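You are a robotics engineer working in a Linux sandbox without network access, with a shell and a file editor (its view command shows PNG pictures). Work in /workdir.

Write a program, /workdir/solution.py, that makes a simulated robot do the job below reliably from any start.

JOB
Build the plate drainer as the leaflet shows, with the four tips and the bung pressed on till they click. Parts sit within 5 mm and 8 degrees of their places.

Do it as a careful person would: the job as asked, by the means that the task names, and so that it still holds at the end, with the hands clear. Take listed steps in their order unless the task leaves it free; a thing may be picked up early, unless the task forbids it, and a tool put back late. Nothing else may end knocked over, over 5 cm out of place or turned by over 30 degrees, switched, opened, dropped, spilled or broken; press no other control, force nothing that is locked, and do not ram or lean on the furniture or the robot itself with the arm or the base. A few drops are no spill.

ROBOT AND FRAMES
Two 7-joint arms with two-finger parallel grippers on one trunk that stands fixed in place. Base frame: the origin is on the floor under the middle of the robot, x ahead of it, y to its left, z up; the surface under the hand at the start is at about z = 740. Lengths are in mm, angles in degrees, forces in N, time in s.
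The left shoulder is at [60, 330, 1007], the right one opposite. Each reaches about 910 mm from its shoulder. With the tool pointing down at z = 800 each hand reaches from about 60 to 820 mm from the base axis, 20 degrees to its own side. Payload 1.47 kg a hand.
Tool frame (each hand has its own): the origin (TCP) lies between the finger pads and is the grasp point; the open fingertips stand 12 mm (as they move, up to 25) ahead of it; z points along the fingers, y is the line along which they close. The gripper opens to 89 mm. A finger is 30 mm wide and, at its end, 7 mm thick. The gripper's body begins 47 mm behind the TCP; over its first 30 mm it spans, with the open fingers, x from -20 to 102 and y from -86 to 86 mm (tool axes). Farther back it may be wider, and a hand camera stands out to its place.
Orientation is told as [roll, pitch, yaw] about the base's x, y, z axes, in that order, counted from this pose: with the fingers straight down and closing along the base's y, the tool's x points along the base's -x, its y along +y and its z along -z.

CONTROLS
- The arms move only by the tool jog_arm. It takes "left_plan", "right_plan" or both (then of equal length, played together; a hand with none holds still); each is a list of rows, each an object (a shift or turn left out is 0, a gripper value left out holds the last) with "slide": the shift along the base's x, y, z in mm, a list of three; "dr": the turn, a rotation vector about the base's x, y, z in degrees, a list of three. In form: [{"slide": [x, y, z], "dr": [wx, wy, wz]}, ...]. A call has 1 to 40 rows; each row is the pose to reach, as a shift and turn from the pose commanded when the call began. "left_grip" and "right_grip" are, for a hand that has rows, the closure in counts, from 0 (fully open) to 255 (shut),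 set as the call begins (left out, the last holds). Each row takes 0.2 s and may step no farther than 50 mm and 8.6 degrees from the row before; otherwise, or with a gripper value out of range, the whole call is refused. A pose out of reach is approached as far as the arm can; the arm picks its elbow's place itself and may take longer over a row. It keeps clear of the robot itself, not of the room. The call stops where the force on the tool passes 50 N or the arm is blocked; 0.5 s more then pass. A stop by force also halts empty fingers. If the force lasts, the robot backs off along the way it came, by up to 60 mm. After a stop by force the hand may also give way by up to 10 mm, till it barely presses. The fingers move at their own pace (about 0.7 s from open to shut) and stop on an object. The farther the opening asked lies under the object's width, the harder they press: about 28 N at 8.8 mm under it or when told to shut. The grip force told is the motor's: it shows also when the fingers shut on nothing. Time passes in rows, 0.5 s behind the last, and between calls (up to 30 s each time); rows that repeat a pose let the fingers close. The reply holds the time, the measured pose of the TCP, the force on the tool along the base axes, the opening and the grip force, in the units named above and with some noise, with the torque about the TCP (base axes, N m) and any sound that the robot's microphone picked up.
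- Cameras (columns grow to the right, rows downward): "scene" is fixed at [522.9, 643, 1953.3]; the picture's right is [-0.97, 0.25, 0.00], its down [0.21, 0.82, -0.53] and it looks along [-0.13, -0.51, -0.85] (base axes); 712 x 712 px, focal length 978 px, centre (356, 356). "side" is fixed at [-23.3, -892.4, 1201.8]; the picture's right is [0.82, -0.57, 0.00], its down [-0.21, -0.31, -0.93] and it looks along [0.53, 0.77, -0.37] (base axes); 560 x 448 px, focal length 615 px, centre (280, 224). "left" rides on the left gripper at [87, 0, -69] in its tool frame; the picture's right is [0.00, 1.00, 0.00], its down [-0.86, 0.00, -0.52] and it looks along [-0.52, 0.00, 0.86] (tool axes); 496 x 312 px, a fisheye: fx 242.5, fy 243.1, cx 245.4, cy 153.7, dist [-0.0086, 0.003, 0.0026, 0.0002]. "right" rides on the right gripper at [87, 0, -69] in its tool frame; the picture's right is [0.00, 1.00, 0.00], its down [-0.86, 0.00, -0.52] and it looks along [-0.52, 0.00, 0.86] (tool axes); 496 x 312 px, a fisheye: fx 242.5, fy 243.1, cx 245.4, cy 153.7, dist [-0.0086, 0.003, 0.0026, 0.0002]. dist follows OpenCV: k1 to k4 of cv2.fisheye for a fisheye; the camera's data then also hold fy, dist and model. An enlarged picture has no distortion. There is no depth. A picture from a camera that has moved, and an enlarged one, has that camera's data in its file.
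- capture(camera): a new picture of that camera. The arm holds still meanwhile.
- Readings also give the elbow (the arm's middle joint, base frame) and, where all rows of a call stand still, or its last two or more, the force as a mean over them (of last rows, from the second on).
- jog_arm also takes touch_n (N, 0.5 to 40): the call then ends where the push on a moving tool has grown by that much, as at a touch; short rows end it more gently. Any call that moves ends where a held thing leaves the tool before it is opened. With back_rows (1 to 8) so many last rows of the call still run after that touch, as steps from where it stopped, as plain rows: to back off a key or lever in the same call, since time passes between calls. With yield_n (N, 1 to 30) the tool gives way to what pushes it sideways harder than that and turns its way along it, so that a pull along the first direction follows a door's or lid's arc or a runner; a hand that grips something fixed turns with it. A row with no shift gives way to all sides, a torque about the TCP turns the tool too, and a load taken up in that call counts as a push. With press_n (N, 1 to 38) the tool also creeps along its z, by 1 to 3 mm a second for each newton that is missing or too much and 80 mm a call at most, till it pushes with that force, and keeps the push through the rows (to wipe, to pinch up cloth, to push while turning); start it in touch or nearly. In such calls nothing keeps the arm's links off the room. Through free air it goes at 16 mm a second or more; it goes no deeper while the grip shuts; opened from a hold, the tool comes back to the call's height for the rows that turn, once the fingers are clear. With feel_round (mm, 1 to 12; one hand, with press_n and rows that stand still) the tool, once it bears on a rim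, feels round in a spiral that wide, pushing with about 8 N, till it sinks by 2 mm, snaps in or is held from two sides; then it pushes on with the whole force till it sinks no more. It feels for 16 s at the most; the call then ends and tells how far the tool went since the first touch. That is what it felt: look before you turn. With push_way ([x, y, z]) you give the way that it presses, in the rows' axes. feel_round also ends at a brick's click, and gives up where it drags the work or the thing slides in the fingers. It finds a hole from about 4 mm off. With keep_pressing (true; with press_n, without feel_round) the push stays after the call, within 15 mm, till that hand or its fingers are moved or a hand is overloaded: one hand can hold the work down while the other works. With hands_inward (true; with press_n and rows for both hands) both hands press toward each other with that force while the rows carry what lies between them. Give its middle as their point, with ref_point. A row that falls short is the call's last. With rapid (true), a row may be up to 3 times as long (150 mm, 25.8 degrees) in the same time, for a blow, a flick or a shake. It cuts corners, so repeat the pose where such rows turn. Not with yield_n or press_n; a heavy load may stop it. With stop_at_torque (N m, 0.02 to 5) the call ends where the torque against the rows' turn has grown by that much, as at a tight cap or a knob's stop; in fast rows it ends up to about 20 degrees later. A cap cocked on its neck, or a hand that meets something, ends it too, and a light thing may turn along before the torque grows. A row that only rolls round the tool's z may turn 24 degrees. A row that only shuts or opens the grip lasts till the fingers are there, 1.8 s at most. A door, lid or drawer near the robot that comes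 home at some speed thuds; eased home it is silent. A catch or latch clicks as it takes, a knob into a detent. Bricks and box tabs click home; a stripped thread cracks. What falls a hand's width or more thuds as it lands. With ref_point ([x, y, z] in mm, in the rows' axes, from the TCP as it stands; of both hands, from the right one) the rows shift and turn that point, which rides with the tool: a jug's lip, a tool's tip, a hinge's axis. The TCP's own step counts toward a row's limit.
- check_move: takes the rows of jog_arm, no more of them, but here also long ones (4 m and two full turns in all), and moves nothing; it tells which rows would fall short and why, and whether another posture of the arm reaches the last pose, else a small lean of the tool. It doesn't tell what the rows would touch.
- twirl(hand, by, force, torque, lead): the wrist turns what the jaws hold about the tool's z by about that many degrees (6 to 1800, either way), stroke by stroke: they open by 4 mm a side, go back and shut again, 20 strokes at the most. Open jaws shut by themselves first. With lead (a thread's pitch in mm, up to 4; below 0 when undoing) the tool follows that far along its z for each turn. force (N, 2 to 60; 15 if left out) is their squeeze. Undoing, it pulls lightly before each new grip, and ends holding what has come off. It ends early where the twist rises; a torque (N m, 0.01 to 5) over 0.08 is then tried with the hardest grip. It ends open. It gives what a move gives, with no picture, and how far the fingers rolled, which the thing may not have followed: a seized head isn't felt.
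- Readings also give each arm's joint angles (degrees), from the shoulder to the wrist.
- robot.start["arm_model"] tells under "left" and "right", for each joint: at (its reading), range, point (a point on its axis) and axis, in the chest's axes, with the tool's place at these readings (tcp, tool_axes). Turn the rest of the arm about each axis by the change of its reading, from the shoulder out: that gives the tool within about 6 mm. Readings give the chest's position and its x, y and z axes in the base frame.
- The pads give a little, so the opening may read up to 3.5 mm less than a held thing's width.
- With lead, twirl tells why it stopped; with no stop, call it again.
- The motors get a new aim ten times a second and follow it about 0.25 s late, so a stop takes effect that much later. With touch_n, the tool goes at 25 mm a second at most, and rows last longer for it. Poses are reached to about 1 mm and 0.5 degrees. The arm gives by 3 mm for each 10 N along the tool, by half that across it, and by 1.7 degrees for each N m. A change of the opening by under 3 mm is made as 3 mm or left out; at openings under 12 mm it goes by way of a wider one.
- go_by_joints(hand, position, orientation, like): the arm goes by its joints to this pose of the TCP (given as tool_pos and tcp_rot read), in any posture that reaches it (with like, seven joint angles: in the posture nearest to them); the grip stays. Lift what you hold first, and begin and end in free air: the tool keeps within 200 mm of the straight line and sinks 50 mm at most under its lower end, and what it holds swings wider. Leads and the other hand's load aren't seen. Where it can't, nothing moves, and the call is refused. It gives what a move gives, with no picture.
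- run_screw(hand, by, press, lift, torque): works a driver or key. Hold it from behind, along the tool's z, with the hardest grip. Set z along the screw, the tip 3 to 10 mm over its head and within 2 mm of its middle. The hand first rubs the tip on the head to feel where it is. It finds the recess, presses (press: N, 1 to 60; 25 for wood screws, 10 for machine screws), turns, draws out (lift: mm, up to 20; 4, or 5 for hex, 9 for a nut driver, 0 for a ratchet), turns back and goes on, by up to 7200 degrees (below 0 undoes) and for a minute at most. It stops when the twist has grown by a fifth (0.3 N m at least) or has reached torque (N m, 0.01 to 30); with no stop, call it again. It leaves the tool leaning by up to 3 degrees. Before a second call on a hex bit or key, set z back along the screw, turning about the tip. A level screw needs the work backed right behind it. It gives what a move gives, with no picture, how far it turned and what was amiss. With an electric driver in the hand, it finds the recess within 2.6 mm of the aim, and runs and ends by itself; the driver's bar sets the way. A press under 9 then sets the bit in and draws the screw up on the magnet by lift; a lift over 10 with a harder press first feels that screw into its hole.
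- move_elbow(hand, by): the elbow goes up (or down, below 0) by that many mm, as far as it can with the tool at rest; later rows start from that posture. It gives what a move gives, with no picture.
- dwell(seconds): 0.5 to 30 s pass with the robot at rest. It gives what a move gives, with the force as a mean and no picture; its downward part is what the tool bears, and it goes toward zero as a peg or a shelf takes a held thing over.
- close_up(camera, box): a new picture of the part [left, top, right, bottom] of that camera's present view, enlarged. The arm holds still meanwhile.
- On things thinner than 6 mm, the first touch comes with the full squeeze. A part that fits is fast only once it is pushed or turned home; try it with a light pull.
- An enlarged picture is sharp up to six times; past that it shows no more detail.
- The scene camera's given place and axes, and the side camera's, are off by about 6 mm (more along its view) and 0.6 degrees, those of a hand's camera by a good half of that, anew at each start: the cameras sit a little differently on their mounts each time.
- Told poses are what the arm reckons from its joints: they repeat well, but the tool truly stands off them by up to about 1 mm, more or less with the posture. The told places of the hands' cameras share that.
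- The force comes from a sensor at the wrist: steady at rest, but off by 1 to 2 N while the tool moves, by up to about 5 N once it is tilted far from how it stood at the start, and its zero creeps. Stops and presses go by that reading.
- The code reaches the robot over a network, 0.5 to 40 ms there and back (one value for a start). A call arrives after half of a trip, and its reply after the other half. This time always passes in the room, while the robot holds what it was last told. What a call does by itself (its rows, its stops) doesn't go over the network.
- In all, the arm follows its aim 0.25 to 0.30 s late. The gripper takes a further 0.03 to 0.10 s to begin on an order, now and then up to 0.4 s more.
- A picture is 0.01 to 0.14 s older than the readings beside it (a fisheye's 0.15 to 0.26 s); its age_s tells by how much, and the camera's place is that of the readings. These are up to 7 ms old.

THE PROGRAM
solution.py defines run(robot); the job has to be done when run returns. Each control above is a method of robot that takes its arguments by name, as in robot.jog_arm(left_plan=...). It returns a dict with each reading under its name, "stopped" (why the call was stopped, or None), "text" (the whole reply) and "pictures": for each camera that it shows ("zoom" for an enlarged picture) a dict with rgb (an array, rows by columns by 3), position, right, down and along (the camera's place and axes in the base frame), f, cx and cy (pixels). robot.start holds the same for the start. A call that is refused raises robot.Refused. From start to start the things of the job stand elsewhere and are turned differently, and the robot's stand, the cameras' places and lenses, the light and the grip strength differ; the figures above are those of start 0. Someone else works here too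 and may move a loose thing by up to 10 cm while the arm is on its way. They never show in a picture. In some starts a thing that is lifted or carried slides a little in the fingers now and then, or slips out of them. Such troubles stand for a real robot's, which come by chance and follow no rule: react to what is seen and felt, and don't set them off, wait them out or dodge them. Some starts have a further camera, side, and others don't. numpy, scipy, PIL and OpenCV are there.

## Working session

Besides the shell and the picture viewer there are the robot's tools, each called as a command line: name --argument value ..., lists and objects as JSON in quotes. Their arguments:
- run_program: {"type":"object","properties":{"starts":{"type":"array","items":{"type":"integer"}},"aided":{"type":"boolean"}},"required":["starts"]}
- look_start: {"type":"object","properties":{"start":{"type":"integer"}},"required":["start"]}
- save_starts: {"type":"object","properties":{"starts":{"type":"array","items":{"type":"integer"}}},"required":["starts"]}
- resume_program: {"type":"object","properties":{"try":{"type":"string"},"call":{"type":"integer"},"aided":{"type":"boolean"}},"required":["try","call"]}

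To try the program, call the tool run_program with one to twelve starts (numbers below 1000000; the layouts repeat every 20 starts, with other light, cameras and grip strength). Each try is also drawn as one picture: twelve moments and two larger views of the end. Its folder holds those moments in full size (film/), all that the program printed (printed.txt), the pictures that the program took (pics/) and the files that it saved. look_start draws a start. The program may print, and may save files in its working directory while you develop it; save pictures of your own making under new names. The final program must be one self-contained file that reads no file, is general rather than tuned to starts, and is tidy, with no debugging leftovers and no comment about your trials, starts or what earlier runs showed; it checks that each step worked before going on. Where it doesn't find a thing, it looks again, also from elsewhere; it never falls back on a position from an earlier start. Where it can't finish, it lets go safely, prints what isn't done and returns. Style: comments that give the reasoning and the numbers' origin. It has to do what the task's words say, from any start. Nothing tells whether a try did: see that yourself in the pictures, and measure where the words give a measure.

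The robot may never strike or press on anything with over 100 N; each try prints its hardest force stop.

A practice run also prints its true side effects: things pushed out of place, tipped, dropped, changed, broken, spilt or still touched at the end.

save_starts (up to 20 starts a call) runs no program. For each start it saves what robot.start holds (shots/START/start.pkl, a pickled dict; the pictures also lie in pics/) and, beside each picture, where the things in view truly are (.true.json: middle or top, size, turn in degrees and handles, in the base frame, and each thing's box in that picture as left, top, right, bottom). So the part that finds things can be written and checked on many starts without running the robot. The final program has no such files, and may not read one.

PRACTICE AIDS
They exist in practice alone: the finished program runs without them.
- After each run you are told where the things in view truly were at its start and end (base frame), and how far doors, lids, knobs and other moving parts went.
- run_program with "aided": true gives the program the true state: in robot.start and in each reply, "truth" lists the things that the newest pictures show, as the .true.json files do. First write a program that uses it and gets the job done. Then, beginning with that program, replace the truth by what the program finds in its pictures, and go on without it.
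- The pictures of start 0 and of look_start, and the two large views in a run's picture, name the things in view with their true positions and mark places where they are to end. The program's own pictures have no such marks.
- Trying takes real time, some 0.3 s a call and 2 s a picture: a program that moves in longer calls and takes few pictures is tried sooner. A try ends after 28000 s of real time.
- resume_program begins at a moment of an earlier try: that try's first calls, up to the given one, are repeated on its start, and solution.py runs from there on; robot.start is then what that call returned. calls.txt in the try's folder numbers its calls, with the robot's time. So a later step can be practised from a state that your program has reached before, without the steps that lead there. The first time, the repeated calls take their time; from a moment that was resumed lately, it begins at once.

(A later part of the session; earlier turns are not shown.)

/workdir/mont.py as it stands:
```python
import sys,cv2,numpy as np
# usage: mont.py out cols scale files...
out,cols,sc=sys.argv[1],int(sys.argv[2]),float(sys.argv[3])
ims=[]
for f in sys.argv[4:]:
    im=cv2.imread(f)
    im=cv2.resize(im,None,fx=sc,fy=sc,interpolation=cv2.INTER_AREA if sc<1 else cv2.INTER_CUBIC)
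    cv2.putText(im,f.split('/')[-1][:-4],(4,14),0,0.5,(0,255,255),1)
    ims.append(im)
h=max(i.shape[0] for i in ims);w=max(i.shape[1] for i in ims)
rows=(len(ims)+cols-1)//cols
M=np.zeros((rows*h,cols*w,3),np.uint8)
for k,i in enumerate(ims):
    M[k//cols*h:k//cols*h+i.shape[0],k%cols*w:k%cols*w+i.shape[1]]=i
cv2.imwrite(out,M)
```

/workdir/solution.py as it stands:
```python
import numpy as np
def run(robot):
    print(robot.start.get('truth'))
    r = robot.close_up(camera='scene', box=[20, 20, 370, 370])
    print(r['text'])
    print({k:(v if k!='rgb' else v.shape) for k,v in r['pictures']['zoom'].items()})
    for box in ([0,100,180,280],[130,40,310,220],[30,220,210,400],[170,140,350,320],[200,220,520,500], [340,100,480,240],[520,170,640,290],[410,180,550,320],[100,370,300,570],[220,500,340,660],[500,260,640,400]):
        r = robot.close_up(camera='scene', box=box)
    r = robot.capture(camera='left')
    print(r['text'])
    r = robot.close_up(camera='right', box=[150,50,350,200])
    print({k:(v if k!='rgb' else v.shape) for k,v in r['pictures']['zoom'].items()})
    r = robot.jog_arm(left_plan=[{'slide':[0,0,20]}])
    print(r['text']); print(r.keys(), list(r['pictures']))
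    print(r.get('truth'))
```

View /workdir/tmp/a.png

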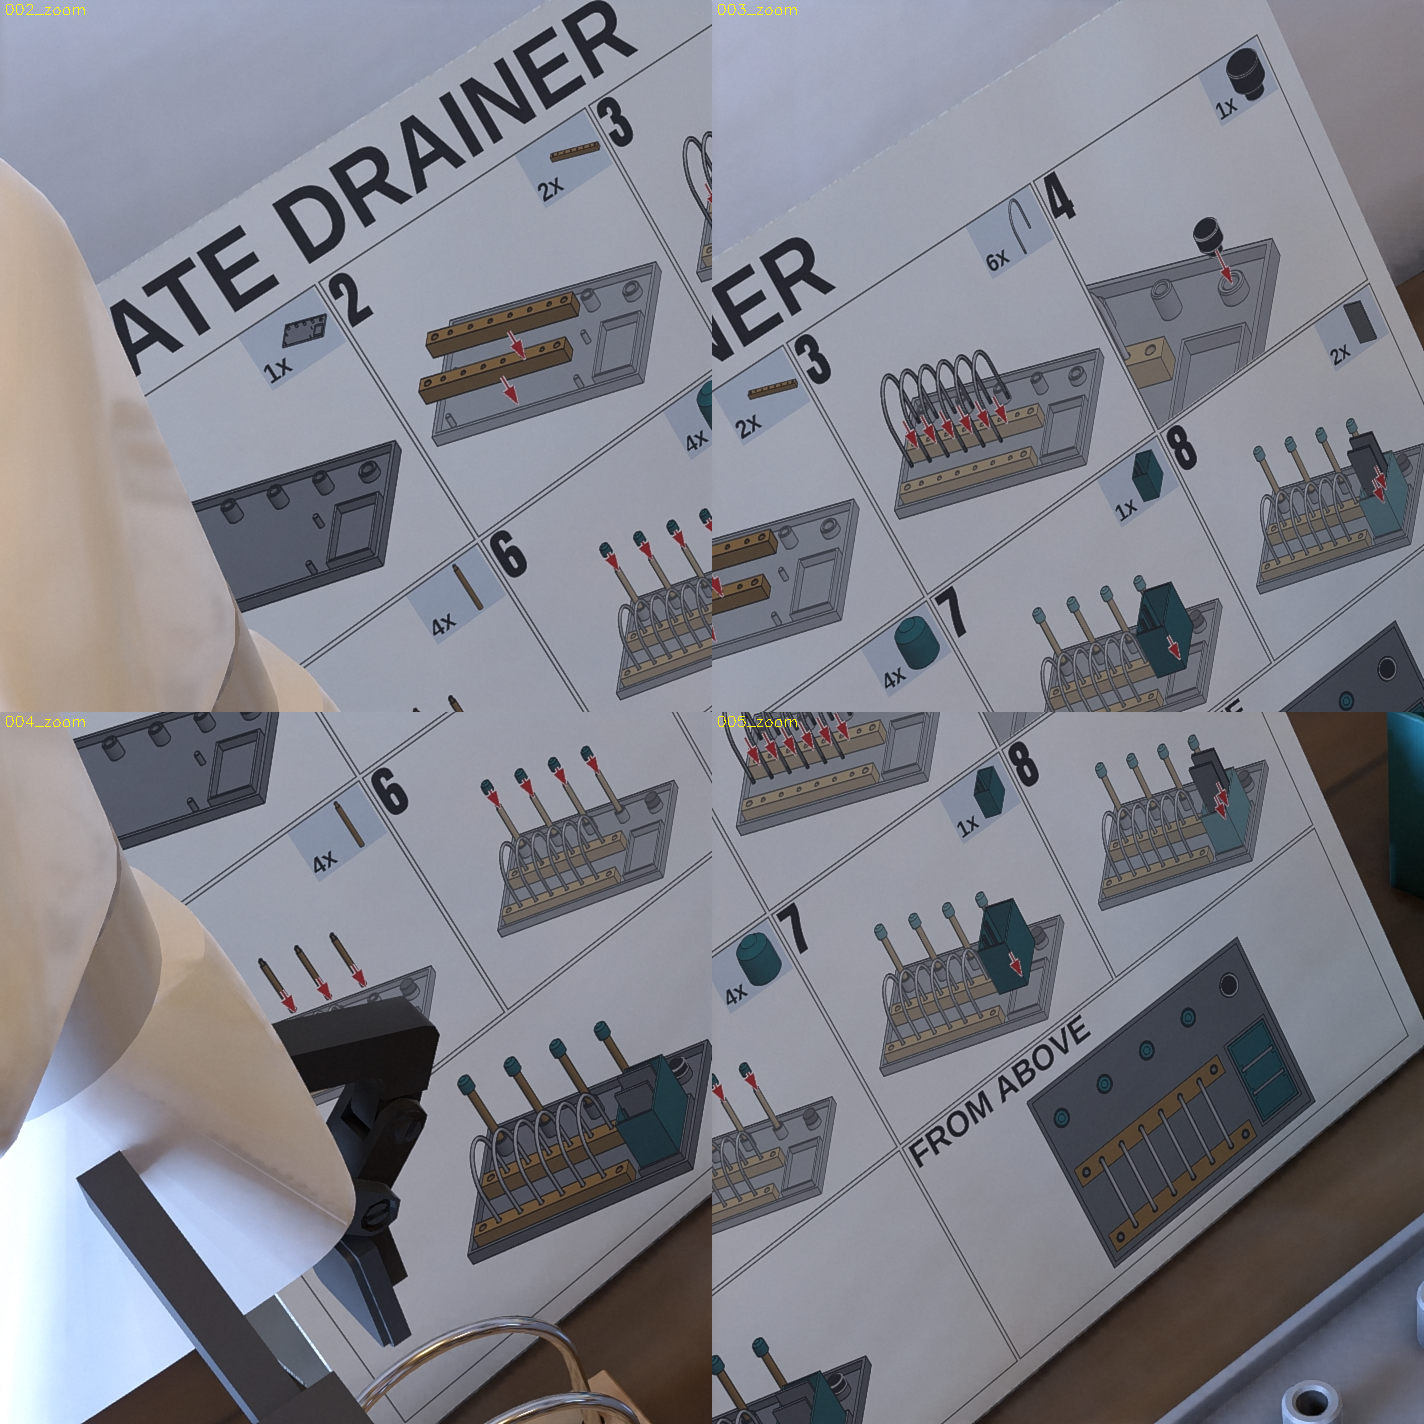

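View /workdir/tmp/b.png

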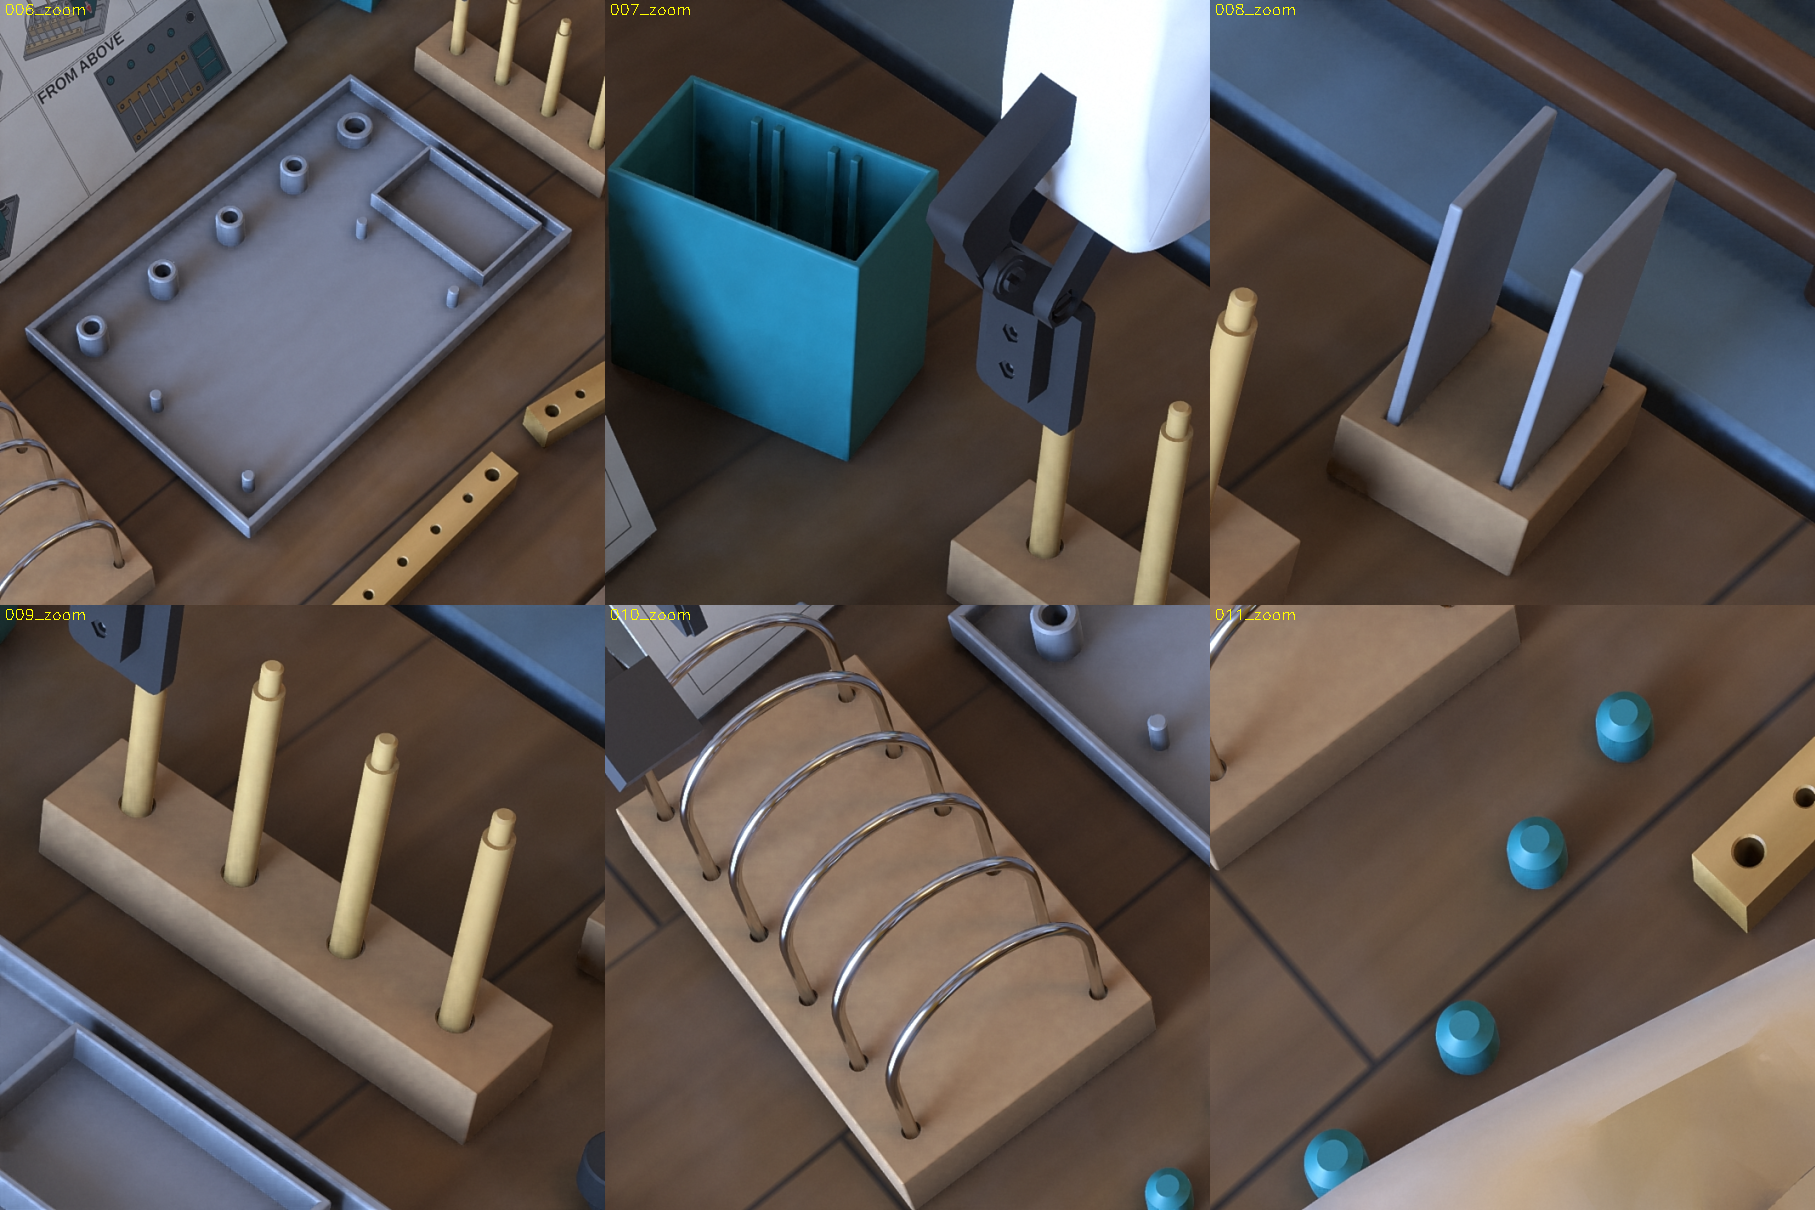

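```bash
cd /workdir; mkdir -p dev; cat > dev/xlib.py <<'EOF'
import numpy as np, cv2, pickle, time
from scipy.spatial.transform import Rotation as Rot
R0 = np.diag([-1.0, 1.0, -1.0])
def rot_of(rpy): return Rot.from_euler('xyz', rpy, degrees=True).as_matrix() @ R0
def down(yaw, pitch=0, roll=0): return rot_of([roll, pitch, yaw])
def fish(pic, P):
    q = np.array([pic['right'], pic['down'], pic['along']]) @ (np.asarray(P, float) - pic['position'])
    r = np.hypot(q[0], q[1]); th = np.arctan2(r, q[2]); k = pic['dist']
    td = th * (1 + k[0]*th**2 + k[1]*th**4 + k[2]*th**6 + k[3]*th**8)
    return np.array([pic['cx'] + pic['f']*td*q[0]/max(r,1e-9), pic['cy'] + pic['fy']*td*q[1]/max(r,1e-9)])
class X:
    def __init__(s, robot):
        s.robot = robot; s.r = robot.start; s.log = []; s.n = 0
        s.mount = {}; s.lens = {}
        for h in ('left', 'right'):
            pic = robot.start['pictures'].get(h) if 'pictures' in robot.start else None
            if pic is None: pic = robot.capture(camera=h)['pictures'][h]
            p, R = s.pose(h)
            s.mount[h] = (R.T @ (pic['position'] - p), np.array([pic['right'], pic['down'], pic['along']]) @ R)
            s.lens[h] = {k: pic[k] for k in ('f', 'fy', 'cx', 'cy', 'dist')}
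    def pose(s, h): return np.array(s.r[h + '_tool_pos']), rot_of(s.r[h + '_tcp_rot'])
    def cam(s, h):
        p, R = s.pose(h); A = s.mount[h][1] @ R.T
        return dict(s.lens[h], position=p + R @ s.mount[h][0], right=A[0], down=A[1], along=A[2])
    def jog(s, h, rows, grip=None, **kw):
        a = {h + '_plan': rows}
        if grip is not None: a[h + '_grip'] = int(grip)
        t = time.time()
        s.r = s.robot.jog_arm(**a, **kw)
        s.dt = time.time() - t
        return s.r
    def go(s, h, pos, R=None, step=45, grip=None, hold=0, **kw):
        p, Rc = s.pose(h)
        d = np.array(pos, float) - p
        w = np.zeros(3) if R is None else Rot.from_matrix(R @ Rc.T).as_rotvec(degrees=True)
        n = int(max(1, np.ceil(np.linalg.norm(d) / step), np.ceil(np.linalg.norm(w) / 8)))
        rows = [{'slide': (d * k / n).tolist(), 'dr': (w * k / n).tolist()} for k in range(1, n + 1)]
        rows += [rows[-1]] * hold
        r = s.jog(h, rows, grip, **kw)
        s.say(h, 'go %s' % np.round(pos, 1))
        return r
    def rel(s, h, d, n=1, **kw):
        d = np.array(d, float)
        r = s.jog(h, [{'slide': (d * k / n).tolist()} for k in range(1, n + 1)], **kw)
        s.say(h, 'rel %s' % d); return r
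    def grip(s, h, g, n=1):
        r = s.jog(h, [{'slide': [0, 0, 0]}] * n, g); s.say(h, 'grip %d' % g); return r
    def say(s, h, tag=''):
        r = s.r
        extra = [l for l in r['text'].split('\n') if not l.startswith(('left_', 'right_', 'chest', 't:', 'left joints', 'right joints'))]
        print(tag, '| t', r['t'], r[h + '_tool_pos'], r[h + '_tcp_rot'], 'F', r[h + '_ft_force'], 'T', r[h + '_torque'], 'op', r[h + '_opening'], r[h + '_finger_force'], 'J', np.round(r[h + '_joint angles']).astype(int).tolist(), r['stopped'] or '', extra or '', '(%.1fs)' % getattr(s, 'dt', 0))
    def keep(s, h, pic, tag):
        s.n += 1
        e = dict(pic); e.pop('rgb'); e['tag'] = tag; e['hand'] = h; e['file'] = 'x%03d_%s.png' % (s.n, tag)
        if h in s.mount: e['tool'] = s.pose(h); e['opening'] = s.r[h + '_opening']; e['joints'] = s.r[h + '_joint angles']
        cv2.imwrite(e['file'], pic['rgb'][:, :, ::-1]); s.log.append(e)
        pickle.dump(s.log, open('xlog.pkl', 'wb'))
        return pic
    def shot(s, h, tag): return s.keep(h, s.robot.capture(camera=h)['pictures'][h], tag)
    def box(s, h, b, tag): return s.keep(h, s.robot.close_up(camera=h, box=[int(v) for v in b])['pictures']['zoom'], tag)
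    def zoom(s, h, P, size, tag):
        if h in s.mount:
            c = s.cam(h); u = fish(c, P); W, H = 496, 312
        else:
            c = s.robot.start['pictures'][h]; q = np.array([c['right'], c['down'], c['along']]) @ (np.array(P) - c['position'])
            u = np.array([c['cx'], c['cy']]) + c['f'] * q[:2] / q[2]; H, W = c['rgb'].shape[:2]
        half = min(max(c['f'] * size / 2 / np.linalg.norm(np.array(P) - c['position']), 25), H / 2)
        u = np.clip(u, half, [W - half, H - half])
        return s.box(h, [u[0] - half, u[1] - half, u[0] + half, u[1] + half], tag)
EOF
cat > dev/e1.py <<'EOF'
def run(robot):
    x = X(robot)
    print(x.mount)
    B = np.array([468, 17, 750.]); a = np.radians(-87); ex = np.array([np.cos(a), np.sin(a), 0]); ey = np.array([-np.sin(a), np.cos(a), 0])
    h = 'right'
    x.go('left', [400, 420, 1020], down(0))
    t=time.time()
    x.shot(h, 'open')
    print('pic', time.time()-t)
    x.box(h, [90, 170, 220, 300], 'fingerL'); x.box(h, [290, 170, 420, 300], 'fingerR')
    for g in (60, 120, 180, 220, 255):
        x.grip(h, g)
        x.shot(h, 'g%d' % g)
    x.box(h, [195, 165, 295, 265], 'shut')
    x.box(h, [175, 170, 315, 310], 'shut2')
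    x.grip(h, 0)
    k = 0
    for pos, yaw, pitch in (([420, 17, 1000], 0, 0), ([470, -60, 900], 0, 0), ([470, 80, 900], 0, 0), ([470, -60, 900], 60, 0), ([470, -60, 900], 120, 0), ([470, 0, 900], 170, 0), ([470, 0, 900], 90, 0), ([500, 0, 950], 0, 25), ([400, 0, 860], 0, -15)):
        x.go(h, pos, down(yaw, pitch), hold=2); x.go(h, pos, down(yaw, pitch), hold=2)
        x.shot(h, 'v%d' % k)
        for u, v in ((-80, 0), (80, 0)):
            x.zoom(h, B + ex * u + ey * v, 240, 'base%d' % k)
        k += 1
EOF
cat dev/xlib.py dev/e1.py > solution.py
```

```text
(no output)
```

run_program --starts '[4]'

```text
start 4: the program ran to its end; ended at 34 s after 62 calls; force stops 0; side effects: none; picture: runs/003_start4/film.png
truly, at the start (base frame, mm): drip base middle [468.0, 17.0, 754.0], turned -87.0 degrees; hoop rail middle [273.0, 136.0, 751.0], turned -88.0 degrees; hoop rail middle [264.0, -120.0, 751.0], turned -100.0 degrees; plate hoop middle [389.0, 289.0, 798.0], turned -3.0 degrees; plate hoop middle [423.0, 287.0, 798.0], turned -3.0 degrees; plate hoop middle [457.0, 285.0, 798.0], turned -3.0 degrees; plate hoop middle [491.0, 284.0, 798.0], turned -3.0 degrees; plate hoop middle [525.0, 282.0, 798.0], turned -3.0 degrees; plate hoop middle [559.0, 280.0, 798.0], turned -3.0 degrees; glass prong middle [406.0, -213.0, 801.0], turned -88.0 degrees; glass prong middle [450.0, -211.0, 801.0], turned -88.0 degrees; glass prong middle [494.0, -209.0, 801.0], turned -88.0 degrees; glass prong middle [538.0, -207.0, 801.0], turned -88.0 degrees; cutlery holder middle [681.0, -219.0, 784.0], turned 106.0 degrees; cutlery divider middle [361.0, -315.0, 795.0], turned -83.0 degrees; cutlery divider middle [397.0, -311.0, 795.0],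 turned -83.0 degrees
truly, at the end (base frame, mm): drip base middle [468.0, 17.0, 754.0], turned -87.0 degrees; hoop rail middle [273.0, 136.0, 751.0], turned -88.0 degrees; hoop rail middle [264.0, -120.0, 751.0], turned -100.0 degrees; plate hoop middle [389.0, 289.0, 798.0], turned -3.0 degrees; plate hoop middle [423.0, 287.0, 798.0], turned -3.0 degrees; plate hoop middle [457.0, 285.0, 798.0], turned -3.0 degrees; plate hoop middle [491.0, 284.0, 798.0], turned -3.0 degrees; plate hoop middle [525.0, 282.0, 798.0], turned -3.0 degrees; plate hoop middle [559.0, 280.0, 798.0], turned -3.0 degrees; glass prong middle [406.0, -213.0, 801.0], turned -88.0 degrees; glass prong middle [450.0, -211.0, 801.0], turned -88.0 degrees; glass prong middle [494.0, -209.0, 801.0], turned -88.0 degrees; glass prong middle [538.0, -207.0, 801.0], turned -88.0 degrees; cutlery holder middle [681.0, -219.0, 784.0], turned 106.0 degrees; cutlery divider middle [361.0, -315.0, 795.0], turned -83.0 degrees; cutlery divider middle [397.0, -311.0, 795.0], turned -83.0 degrees
.2] F [0.0, -0.3, -0.2] T [0.03, 0.01, -0.01] op 88.8 0.2 J [-30, 94, 113, 112, -85, 112, -175]  ['right hand out of reach, approached as far as the arm can: row 3 (row 3: joint 7 at its end (1 is at the shoulder); short by 0.0 mm and 5.0 degrees)'] (1.2s)
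go [470 -60 900] | t 22.8 [469.4, -60.2, 898.9] [0.2, 0.1, 77.3] F [0.1, -0.1, -0.4] T [0.02, 0.05, 0.0] op 88.8 0.0 J [-26, 102, 119, 112, -91, 121, -175]  ['right hand out of reach, approached as far as the arm can: row 1 (row 1: joint 7 at its end (1 is at the shoulder); short by 1.0 mm and 7.0 degrees)'] (0.7s)
go [470   0 900] | t 23.6 [469.8, -60.0, 898.9] [0.1, 0.2, 77.3] F [0.4, -0.3, -0.3] T [0.04, 0.07, 0.0] op 88.8 0.1 J [-26, 102, 119, 111, -91, 121, -175]  ['right hand out of reach, approached as far as the arm can: row 1 (row 1: joint 7 at its end (1 is at the shoulder); short by 5.0 mm and 8.0 degrees)'] (0.5s)
go [470   0 900] | t 24.4 [469.8, -60.0, 898.8] [0.1, 0.2, 77.3] F [0.3, -0.3, -0.3] T [0.04, 0.05, 0.01] op 88.8 0.1 J [-26, 102, 119, 111, -91, 121, -175]  ['right hand out of reach, approached as far as the arm can: row 1 (row 1: joint 7 at its end (1 is at the shoulder); short by 5.0 mm and 8.0 degrees)'] (0.5s)
go [470   0 900] | t 25.2 [469.8, -60.3, 898.0] [0.1, 0.2, 77.3] F [0.1, -0.2, -0.2] T [0.02, 0.02, -0.02] op 88.8 0.1 J [-26, 102, 119, 112, -91, 121, -175]  ['right hand out of reach, approached as far as the arm can: row 1 (row 1: joint 7 at its end (1 is at the shoulder); short by 30.0 mm and 6.0 degrees)'] (0.6s)
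go [470   0 900] | t 26.0 [470.4, -59.3, 896.8] [0.1, 0.2, 77.3] F [0.2, -0.1, -0.3] T [0.02, 0.04, 0.01] op 88.8 0.1 J [-26, 102, 118, 111, -91, 121, -175]  ['right hand out of reach, approached as far as the arm can: row 1 (row 1: joint 7 at its end (1 is at the shoulder); short by 30.0 mm and 6.0 degrees)'] (0.4s)
go [500   0 950] | t 29.2 [499.2, -0.4, 950.3] [0.3, 25.2, 0.3] F [0.1, -0.2, -0.4] T [0.03, 0.05, -0.02] op 88.8 0.1 J [-4, 86, 115, 64, -71, 125, -108]   (2.6s)
go [500   0 950] | t 30.4 [500.3, 0.1, 950.0] [0.0, 24.8, 0.1] F [0.1, -0.3, -0.5] T [0.04, 0.06, -0.03] op 88.8 0.1 J [-4, 85, 115, 63, -71, 125, -108]   (1.1s)
go [400   0 860] | t 32.4 [399.7, -0.0, 860.0] [0.1, -15.0, -0.2] F [0.1, -0.1, -0.2] T [0.02, 0.0, 0.0] op 88.8 0.1 J [-25, 95, 107, 128, -99, 109, -81]   (1.6s)
go [400   0 860] | t 33.6 [399.9, -0.0, 860.0] [0.1, -14.9, -0.2] F [0.2, -0.2, -0.4] T [0.02, 0.01, 0.0] op 88.8 0.0 J [-25, 95, 107, 128, -99, 109, -81]   (0.8s)
```

```bash
cd /workdir; D=runs/003_start4; ls $D | head -70 | tr '\n' ' '; cut -c1-250 $D/printed.txt | head -24; python3 mont.py tmp/a.png 3 1 $D/x00[1-9]*.png $D/x01[0-2]*.png
```

```text
calls.txt film film.png pics printed.txt solution.py x001_open.png x002_fingerL.png x003_fingerR.png x004_g60.png x005_g120.png x006_g180.png x007_g220.png x008_g255.png x009_shut.png x010_shut2.png x011_v0.png x012_base0.png x013_base0.png x014_v1.png x015_base1.png x016_base1.png x017_v2.png x018_base2.png x019_base2.png x020_v3.png x021_base3.png x022_base3.png x023_v4.png x024_base4.png x025_base4.png x026_v5.png x027_base5.png x028_base5.png x029_v6.png x030_base6.png x031_base6.png x032_v7.png x033_base7.png x034_base7.png x035_v8.png x036_base8.png x037_base8.png xlog.pkl {'left': (array([ 86.4,  -1. , -69.2]), array([[ 1.300e-03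,  1.000e+00,  6.000e-04],
       [-8.563e-01,  1.500e-03, -5.165e-01],
       [-5.165e-01,  2.000e-04,  8.563e-01]])), 'right': (array([ 85.61994837,  -0.4       , -68.65066964]), array([[ 6.98951737e-04,  1.00000000e+00,  6.01220816e-04],
       [-8.56099327e-01,  9.00000000e-04, -5.16794962e-01],
       [-5.16794962e-01, -1.00000000e-04,  8.56099327e-01]]))}
go [ 400  420 1020] | t 1.2 [399.2, 420.2, 1019.8] [-0.1, -0.3, 0.0] F [-0.3, 0.0, -0.3] T [-0.01, -0.01, 0.0] op 88.8 0.0 J [-103, 71, 127, 127, -52, 104, -145]   (0.9s)
pic 0.9406797885894775
grip 60 | t 2.5 [445.8, -125.1, 993.7] [0.0, 0.1, 0.0] F [0.1, -0.2, 0.1] T [0.04, 0.02, 0.0] op 68.1 0.1 J [43, -7, -14, 120, -2, 67, -150]   (0.7s)
grip 120 | t 3.4 [445.8, -125.1, 993.7] [0.0, 0.1, 0.0] F [0.1, -0.2, 0.2] T [0.02, 0.02, 0.0] op 46.8 0.1 J [43, -7, -14, 120, -2, 67, -150]   (0.9s)
grip 180 | t 4.4 [445.8, -125.1, 993.7] [0.0, 0.1, 0.0] F [0.1, -0.1, 0.3] T [0.01, 0.02, 0.0] op 26.1 0.0 J [43, -7, -14, 120, -2, 67, -150]   (0.7s)
grip 220 | t 5.4 [445.8, -125.1, 993.7] [0.0, 0.1, 0.0] F [0.0, -0.1, 0.1] T [0.0, 0.01, 0.0] op 12.0 0.0 J [43, -7, -14, 120, -2, 67, -150]   (0.6s)
grip 255 | t 6.4 [445.8, -125.1, 993.7] [0.0, 0.1, 0.0] F [0.1, -0.1, 0.2] T [0.01, 0.02, -0.01] op 0.0 22.4 J [43, -7, -14, 120, -2, 67, -150]   (0.7s)
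grip 0 | t 7.8 [445.8, -125.2, 993.6] [0.0, 0.1, 0.0] F [0.0, -0.2, 0.1] T [0.02, 0.01, 0.0] op 88.8 0.1 J [43, -7, -14, 120, -2, 67, -150]   (0.9s)
go [ 420   17 1000] | t 9.6 [419.7, 17.5, 999.7] [-0.1, 0.1, 0.0] F [0.1, 0.0, 0.0] T [-0.01, 0.02, 0.0] op 88.8 0.0 J [49, 5, -5, 106, 0, 70, -136]   (1.7s)
go [ 420   17 1000] | t 10.8 [420.4, 16.6, 1000.9] [0.0, 0.1, 0.0] F [0.2, -0.3, 0.1] T [0.05, 0.04, 0.0] op 88.8 0.0 J [49, 5, -5, 106, 0, 70, -136]   (1.0s)
go [470 -60 900] | t 12.6 [469.3, -60.2, 899.3] [0.1, -0.2, 0.0] F [-0.2, -0.4, -0.2] T [0.05, -0.04, 0.01] op 88.8 0.0 J [42, 8, -9, 119, 2, 53, -148]   (1.2s)
go [470 -60 900] | t 13.8 [470.7, -59.9, 900.2] [0.1, -0.2, 0.0] F [0.5, -0.2, -0.3] T [0.03, 0.08, 0.01] op 88.8 0.1 J [42, 8, -9, 119, 2, 53, -148]   (0.8s)
go [470  80 900] | t 15.6 [469.3, 80.3, 899.5] [-0.1, 0.2, 0.0] F [0.1, -0.4, -0.2] T [0.05, 0.03, 0.0] op 88.8 0.1 J [50, 25, -6, 96, 3, 60, -137]   (1.3s)
go [470  80 900] | t 16.8 [470.4, 79.7, 900.6] [-0.1, 0.1, 0.0] F [0.3, 0.1, -0.1] T [-0.02, 0.05, -0.01] op 88.8 0.1 J [50, 25, -6, 96, 3, 60, -137]   (0.6s)
go [470 -60 900] | t 19.6 [470.1, -60.2, 900.7] [0.1, -0.1, 60.1] F [0.1, -0.2, -0.2] T [0.02, 0.02, 0.0] op 88.8 0.0 J [-39, 40, 85, 116, -44, 67, -176]   (2.1s)
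go [470 -60 900] | t 20.8 [469.9, -60.1, 899.0] [0.1, -0.1, 60.0] F [0.3, -0.1, -0.2] T [0.01, 0.05, 0.0] op 88.8 0.1 J [-39, 42, 85, 116, -46, 68, -174]   (0.8s)
go [470 -60 900] | t 22.0 [470.0, -60.0, 899.3] [-0.1, -0.2, 77.2] F [0.0, -0.3, -0.2] T [0.03, 0.01, -0.01] op 88.8 0.2 J [-30, 94, 113, 112, -85, 112, -175]  ['right hand out of reach, approached as far as the arm can: row 3 (row 3: joint 7 at its 
go [470 -60 900] | t 22.8 [469.4, -60.2, 898.9] [0.2, 0.1, 77.3] F [0.1, -0.1, -0.4] T [0.02, 0.05, 0.0] op 88.8 0.0 J [-26, 102, 119, 112, -91, 121, -175]  ['right hand out of reach, approached as far as the arm can: row 1 (row 1: joint 7 at its end
go [470   0 900] | t 23.6 [469.8, -60.0, 898.9] [0.1, 0.2, 77.3] F [0.4, -0.3, -0.3] T [0.04, 0.07, 0.0] op 88.8 0.1 J [-26, 102, 119, 111, -91, 121, -175]  ['right hand out of reach, approached as far as the arm can: row 1 (row 1: joint 7 at its end
```

View /workdir/tmp/a.png

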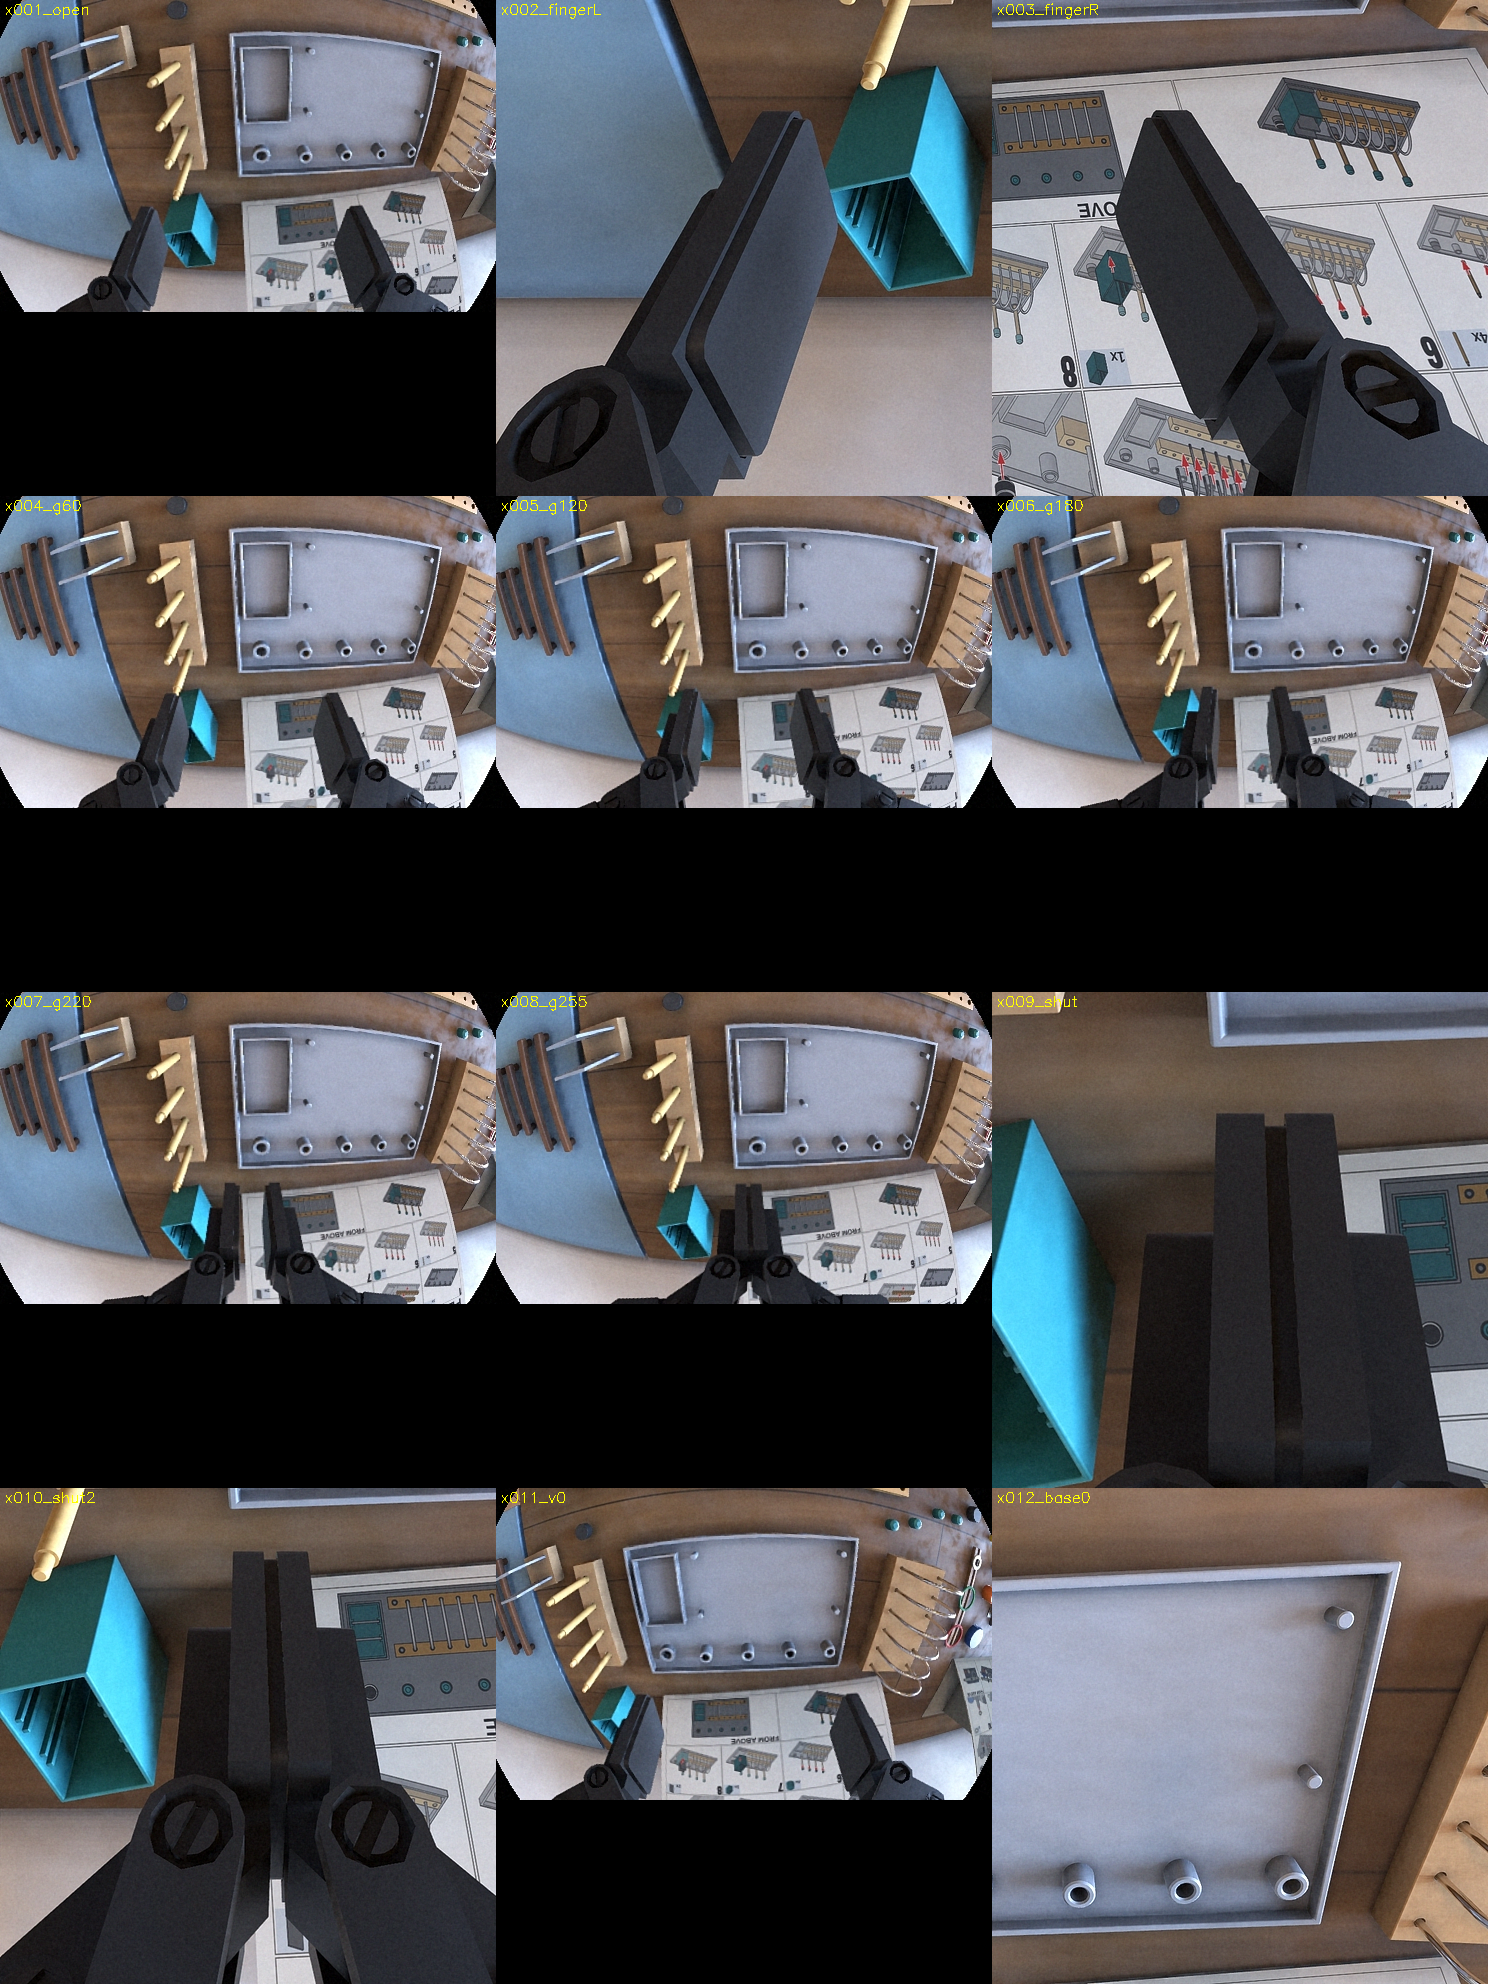

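```bash
cd /workdir; cat > dev/e2.py <<'EOF'
def run(robot):
    x = X(robot)
    B = np.array([468, 17, 750.]); a = np.radians(-87); ex = np.array([np.cos(a), np.sin(a), 0]); ey = np.array([-np.sin(a), np.cos(a), 0])
    def view(h, P, yaw, z, ahead=40, pitch=0):
        R = down(yaw, pitch)
        f = np.array([np.cos(np.radians(yaw)), np.sin(np.radians(yaw)), 0])
        p = np.array([P[0], P[1], z]) - f * ahead
        x.go(h, p, R, hold=3)
    h = 'right'
    x.go('left', [400, 420, 1020], down(0))
    for k, (yaw, z, ahead, pitch) in enumerate(((0, 900, -10, 0), (-90, 900, -10, 0), (-180, 900, -10, 0), (-45, 960, 0, 0), (-45, 860, 90, -20), (-135, 940, -60, 20))):
        view(h, B + [0, -30, 0], yaw, z, ahead, pitch)
        x.shot(h, 'Bv%d' % k)
        for u, v in ((-85, -45), (-85, 55), (85, -45), (85, 55)):
            x.zoom(h, B + ex * u + ey * v, 170, 'base%d' % k)
    for name, P, size, z in (('rail', [264, -120, 762], 240, 880), ('div', [379, -313, 800], 130, 890), ('prong', [472, -210, 810], 200, 900), ('holder', [681, -219, 810], 140, 900)):
        for k, (yaw, ahead) in enumerate(((0, 20), (-90, 30), (-170, -30))):
            if name == 'holder' and yaw == -170: yaw, ahead = -50, -40
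            view(h, P, yaw, z, ahead)
            x.shot(h, name + 'v%d' % k)
            x.zoom(h, P, size, name + '%d' % k)
            if name == 'rail':
                x.zoom(h, [264 - 15, -120 - 85, 762], 70, name + 'end%d' % k)
                x.zoom(h, [335, -243, 750], 60, 'bung%d' % k)
            if name == 'prong':
                x.zoom(h, [450, -211, 850], 40, 'ptop%d' % k)
    x.go(h, [420, -330, 1000], down(-90))
    h = 'left'
    for name, P, size, z in (('hoop', [474, 285, 800], 240, 900), ('tip', [320, 240, 750], 100, 880)):
        for k, (yaw, ahead) in enumerate(((0, 40), (-90, 30), (-170, 10))):
            view(h, P, yaw, z, ahead)
            x.shot(h, name + 'v%d' % k)
            x.zoom(h, P, size, name + '%d' % k)
            if name == 'hoop':
                x.zoom(h, [423, 287, 810], 130, name + 'n%d' % k)
    for k, (yaw, z, ahead, pitch) in enumerate(((-180, 900, -10, 0), (-90, 900, -10, 0), (0, 900, -10, 0), (-45, 860, 90, -20))):
        view(h, B + [0, 30, 0], yaw, z, ahead, pitch)
        x.shot(h, 'LBv%d' % k)
        for u, v in ((-85, -45), (-85, 55), (85, -45), (85, 55)):
            x.zoom(h, B + ex * u + ey * v, 170, 'Lbase%d' % k)
    # the right gripper, seen by the left camera
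    x.go('left', [420, 100, 1000], down(-90, -45))
    for k, yaw in enumerate((0, -90)):
        x.go('right', [420, -170, 950], down(yaw), hold=3)
        for g in (0, 170, 255):
            x.grip('right', g, 3)
            x.zoom('left', [420, -170, 1000], 260, 'grip%d_%d' % (k, g))
            x.log[-1]['other'] = x.pose('right')
        x.shot('left', 'gripv%d' % k); x.log[-1]['other'] = x.pose('right')
    x.shot('scene', 'scene')
EOF
cat dev/xlib.py dev/e2.py > solution.py
```

```text
(no output)
```

run_program --starts '[4]'

```text
start 4: the program ran to its end; ended at 110 s after 146 calls; force stops 0; side effects: none; picture: runs/004_start4/film.png
truly, at the start (base frame, mm): drip base middle [468.0, 17.0, 754.0], turned -87.0 degrees; hoop rail middle [273.0, 136.0, 751.0], turned -88.0 degrees; hoop rail middle [264.0, -120.0, 751.0], turned -100.0 degrees; plate hoop middle [389.0, 289.0, 798.0], turned -3.0 degrees; plate hoop middle [423.0, 287.0, 798.0], turned -3.0 degrees; plate hoop middle [457.0, 285.0, 798.0], turned -3.0 degrees; plate hoop middle [491.0, 284.0, 798.0], turned -3.0 degrees; plate hoop middle [525.0, 282.0, 798.0], turned -3.0 degrees; plate hoop middle [559.0, 280.0, 798.0], turned -3.0 degrees; glass prong middle [406.0, -213.0, 801.0], turned -88.0 degrees; glass prong middle [450.0, -211.0, 801.0], turned -88.0 degrees; glass prong middle [494.0, -209.0, 801.0], turned -88.0 degrees; glass prong middle [538.0, -207.0, 801.0], turned -88.0 degrees; cutlery holder middle [681.0, -219.0, 784.0], turned 106.0 degrees; cutlery divider middle [361.0, -315.0, 795.0], turned -83.0 degrees; cutlery divider middle [397.0, -311.0, 795.0], turned -83.0 degrees
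truly, at the end (base frame, mm): drip base middle [468.0, 17.0, 754.0], turned -87.0 degrees; hoop rail middle [273.0, 136.0, 751.0], turned -88.0 degrees; hoop rail middle [264.0, -120.0, 751.0], turned -100.0 degrees; plate hoop middle [389.0, 289.0, 798.0], turned -3.0 degrees; plate hoop middle [423.0, 287.0, 798.0], turned -3.0 degrees; plate hoop middle [457.0, 285.0, 798.0], turned -3.0 degrees; plate hoop middle [491.0, 284.0, 798.0], turned -3.0 degrees; plate hoop middle [525.0, 282.0, 798.0], turned -3.0 degrees; plate hoop middle [559.0, 280.0, 798.0], turned -3.0 degrees; glass prong middle [406.0, -213.0, 801.0], turned -88.0 degrees; glass prong middle [450.0, -211.0, 801.0], turned -88.0 degrees; glass prong middle [494.0, -209.0, 801.0], turned -88.0 degrees; glass prong middle [538.0, -207.0, 801.0], turned -88.0 degrees; cutlery holder middle [681.0, -219.0, 784.0], turned 106.0 degrees; cutlery divider middle [361.0, -315.0, 795.0], turned -83.0 degrees; cutlery divider middle [397.0, -311.0, 795.0], turned -83.0 degrees
.1] T [0.04, -0.02, 0.01] op 88.8 0.1 J [-70, 118, 123, 154, -73, 129, -175]  ['left hand out of reach, approached as far as the arm can: row 1 (row 1: joint 2, 7 at its end (1 is at the shoulder); short by 17.0 mm and 7.0 degrees)'] (0.5s)
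go [468.  37. 900.] | t 86.0 [394.9, 139.9, 892.7] [-0.4, 0.4, -83.6] F [0.0, -0.2, 0.2] T [0.02, -0.01, 0.0] op 88.8 0.0 J [-35, 118, 126, 132, -88, 135, -175]  ['left hand out of reach, approached as far as the arm can: row 4 (row 4: joint 2, 7 at its end (1 is at the shoulder); short by 10.0 mm and 1.0 degrees)'] (0.9s)
go [478.  47. 900.] | t 89.5 [477.9, 47.1, 900.5] [0.2, -0.1, 0.0] F [-0.3, 0.2, 0.1] T [-0.04, -0.05, 0.01] op 88.8 0.0 J [-28, 92, 112, 108, -85, 111, -99]   (2.1s)
go [404.4 110.6 860. ] | t 92.2 [404.7, 110.3, 859.6] [-0.2, -19.9, -44.9] F [0.0, -0.2, 0.0] T [0.03, 0.01, 0.01] op 88.8 0.1 J [-63, 99, 104, 148, -96, 89, -141]   (1.3s)
go [ 420  100 1000] | t 94.0 [412.9, 103.3, 948.2] [-2.8, -35.7, -71.1] F [0.1, -0.3, 0.2] T [0.03, 0.03, 0.0] op 88.8 0.0 J [-62, 118, 116, 145, -87, 92, -175]  ['left hand out of reach, approached as far as the arm can: row 5 (row 5: joint 2, 7 at its end (1 is at the shoulder); short by 12.0 mm and 5.0 degrees)'] (1.1s)
go [ 420 -170  950] | t 97.5 [420.3, -170.9, 950.4] [0.1, 0.3, 0.0] F [0.2, 0.1, -0.8] T [-0.03, 0.02, 0.0] op 88.8 0.0 J [57, -16, -32, 133, -9, 60, -149]   (1.9s)
grip 0 | t 98.7 [420.2, -170.9, 950.4] [0.1, 0.3, 0.0] F [0.2, 0.2, -0.8] T [-0.04, 0.03, 0.01] op 88.8 0.0 J [57, -16, -32, 133, -9, 60, -149]   (0.9s)
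grip 170 | t 100.5 [420.3, -170.9, 950.4] [0.1, 0.3, 0.0] F [0.3, 0.1, -0.9] T [-0.03, 0.04, 0.01] op 29.7 0.1 J [57, -16, -32, 133, -9, 60, -149]   (1.1s)
grip 255 | t 102.0 [420.3, -170.9, 950.4] [0.1, 0.3, 0.0] F [0.3, 0.2, -0.8] T [-0.03, 0.03, 0.01] op 0.0 23.5 J [57, -16, -32, 133, -9, 60, -149]   (1.0s)
go [ 420 -170  950] | t 105.7 [419.6, -169.2, 949.8] [0.0, -0.3, -89.9] F [0.2, 0.1, -0.7] T [-0.03, 0.03, 0.0] op 0.0 22.6 J [47, -14, -22, 134, -6, 60, -61]   (2.6s)
grip 0 | t 107.4 [419.6, -169.2, 949.8] [0.0, -0.3, -89.9] F [0.1, 0.2, -0.7] T [-0.04, 0.01, 0.01] op 88.8 0.0 J [47, -14, -22, 134, -6, 60, -61]   (1.2s)
grip 170 | t 109.0 [419.6, -169.2, 949.8] [0.0, -0.3, -89.9] F [0.1, 0.2, -0.6] T [-0.03, 0.02, 0.01] op 29.7 0.1 J [47, -14, -22, 134, -6, 60, -61]   (0.7s)
grip 255 | t 110.4 [419.6, -169.2, 949.8] [0.0, -0.3, -89.9] F [0.2, 0.2, -0.7] T [-0.04, 0.02, 0.0] op 0.0 22.9 J [47, -14, -22, 134, -6, 60, -61]   (0.7s)
```

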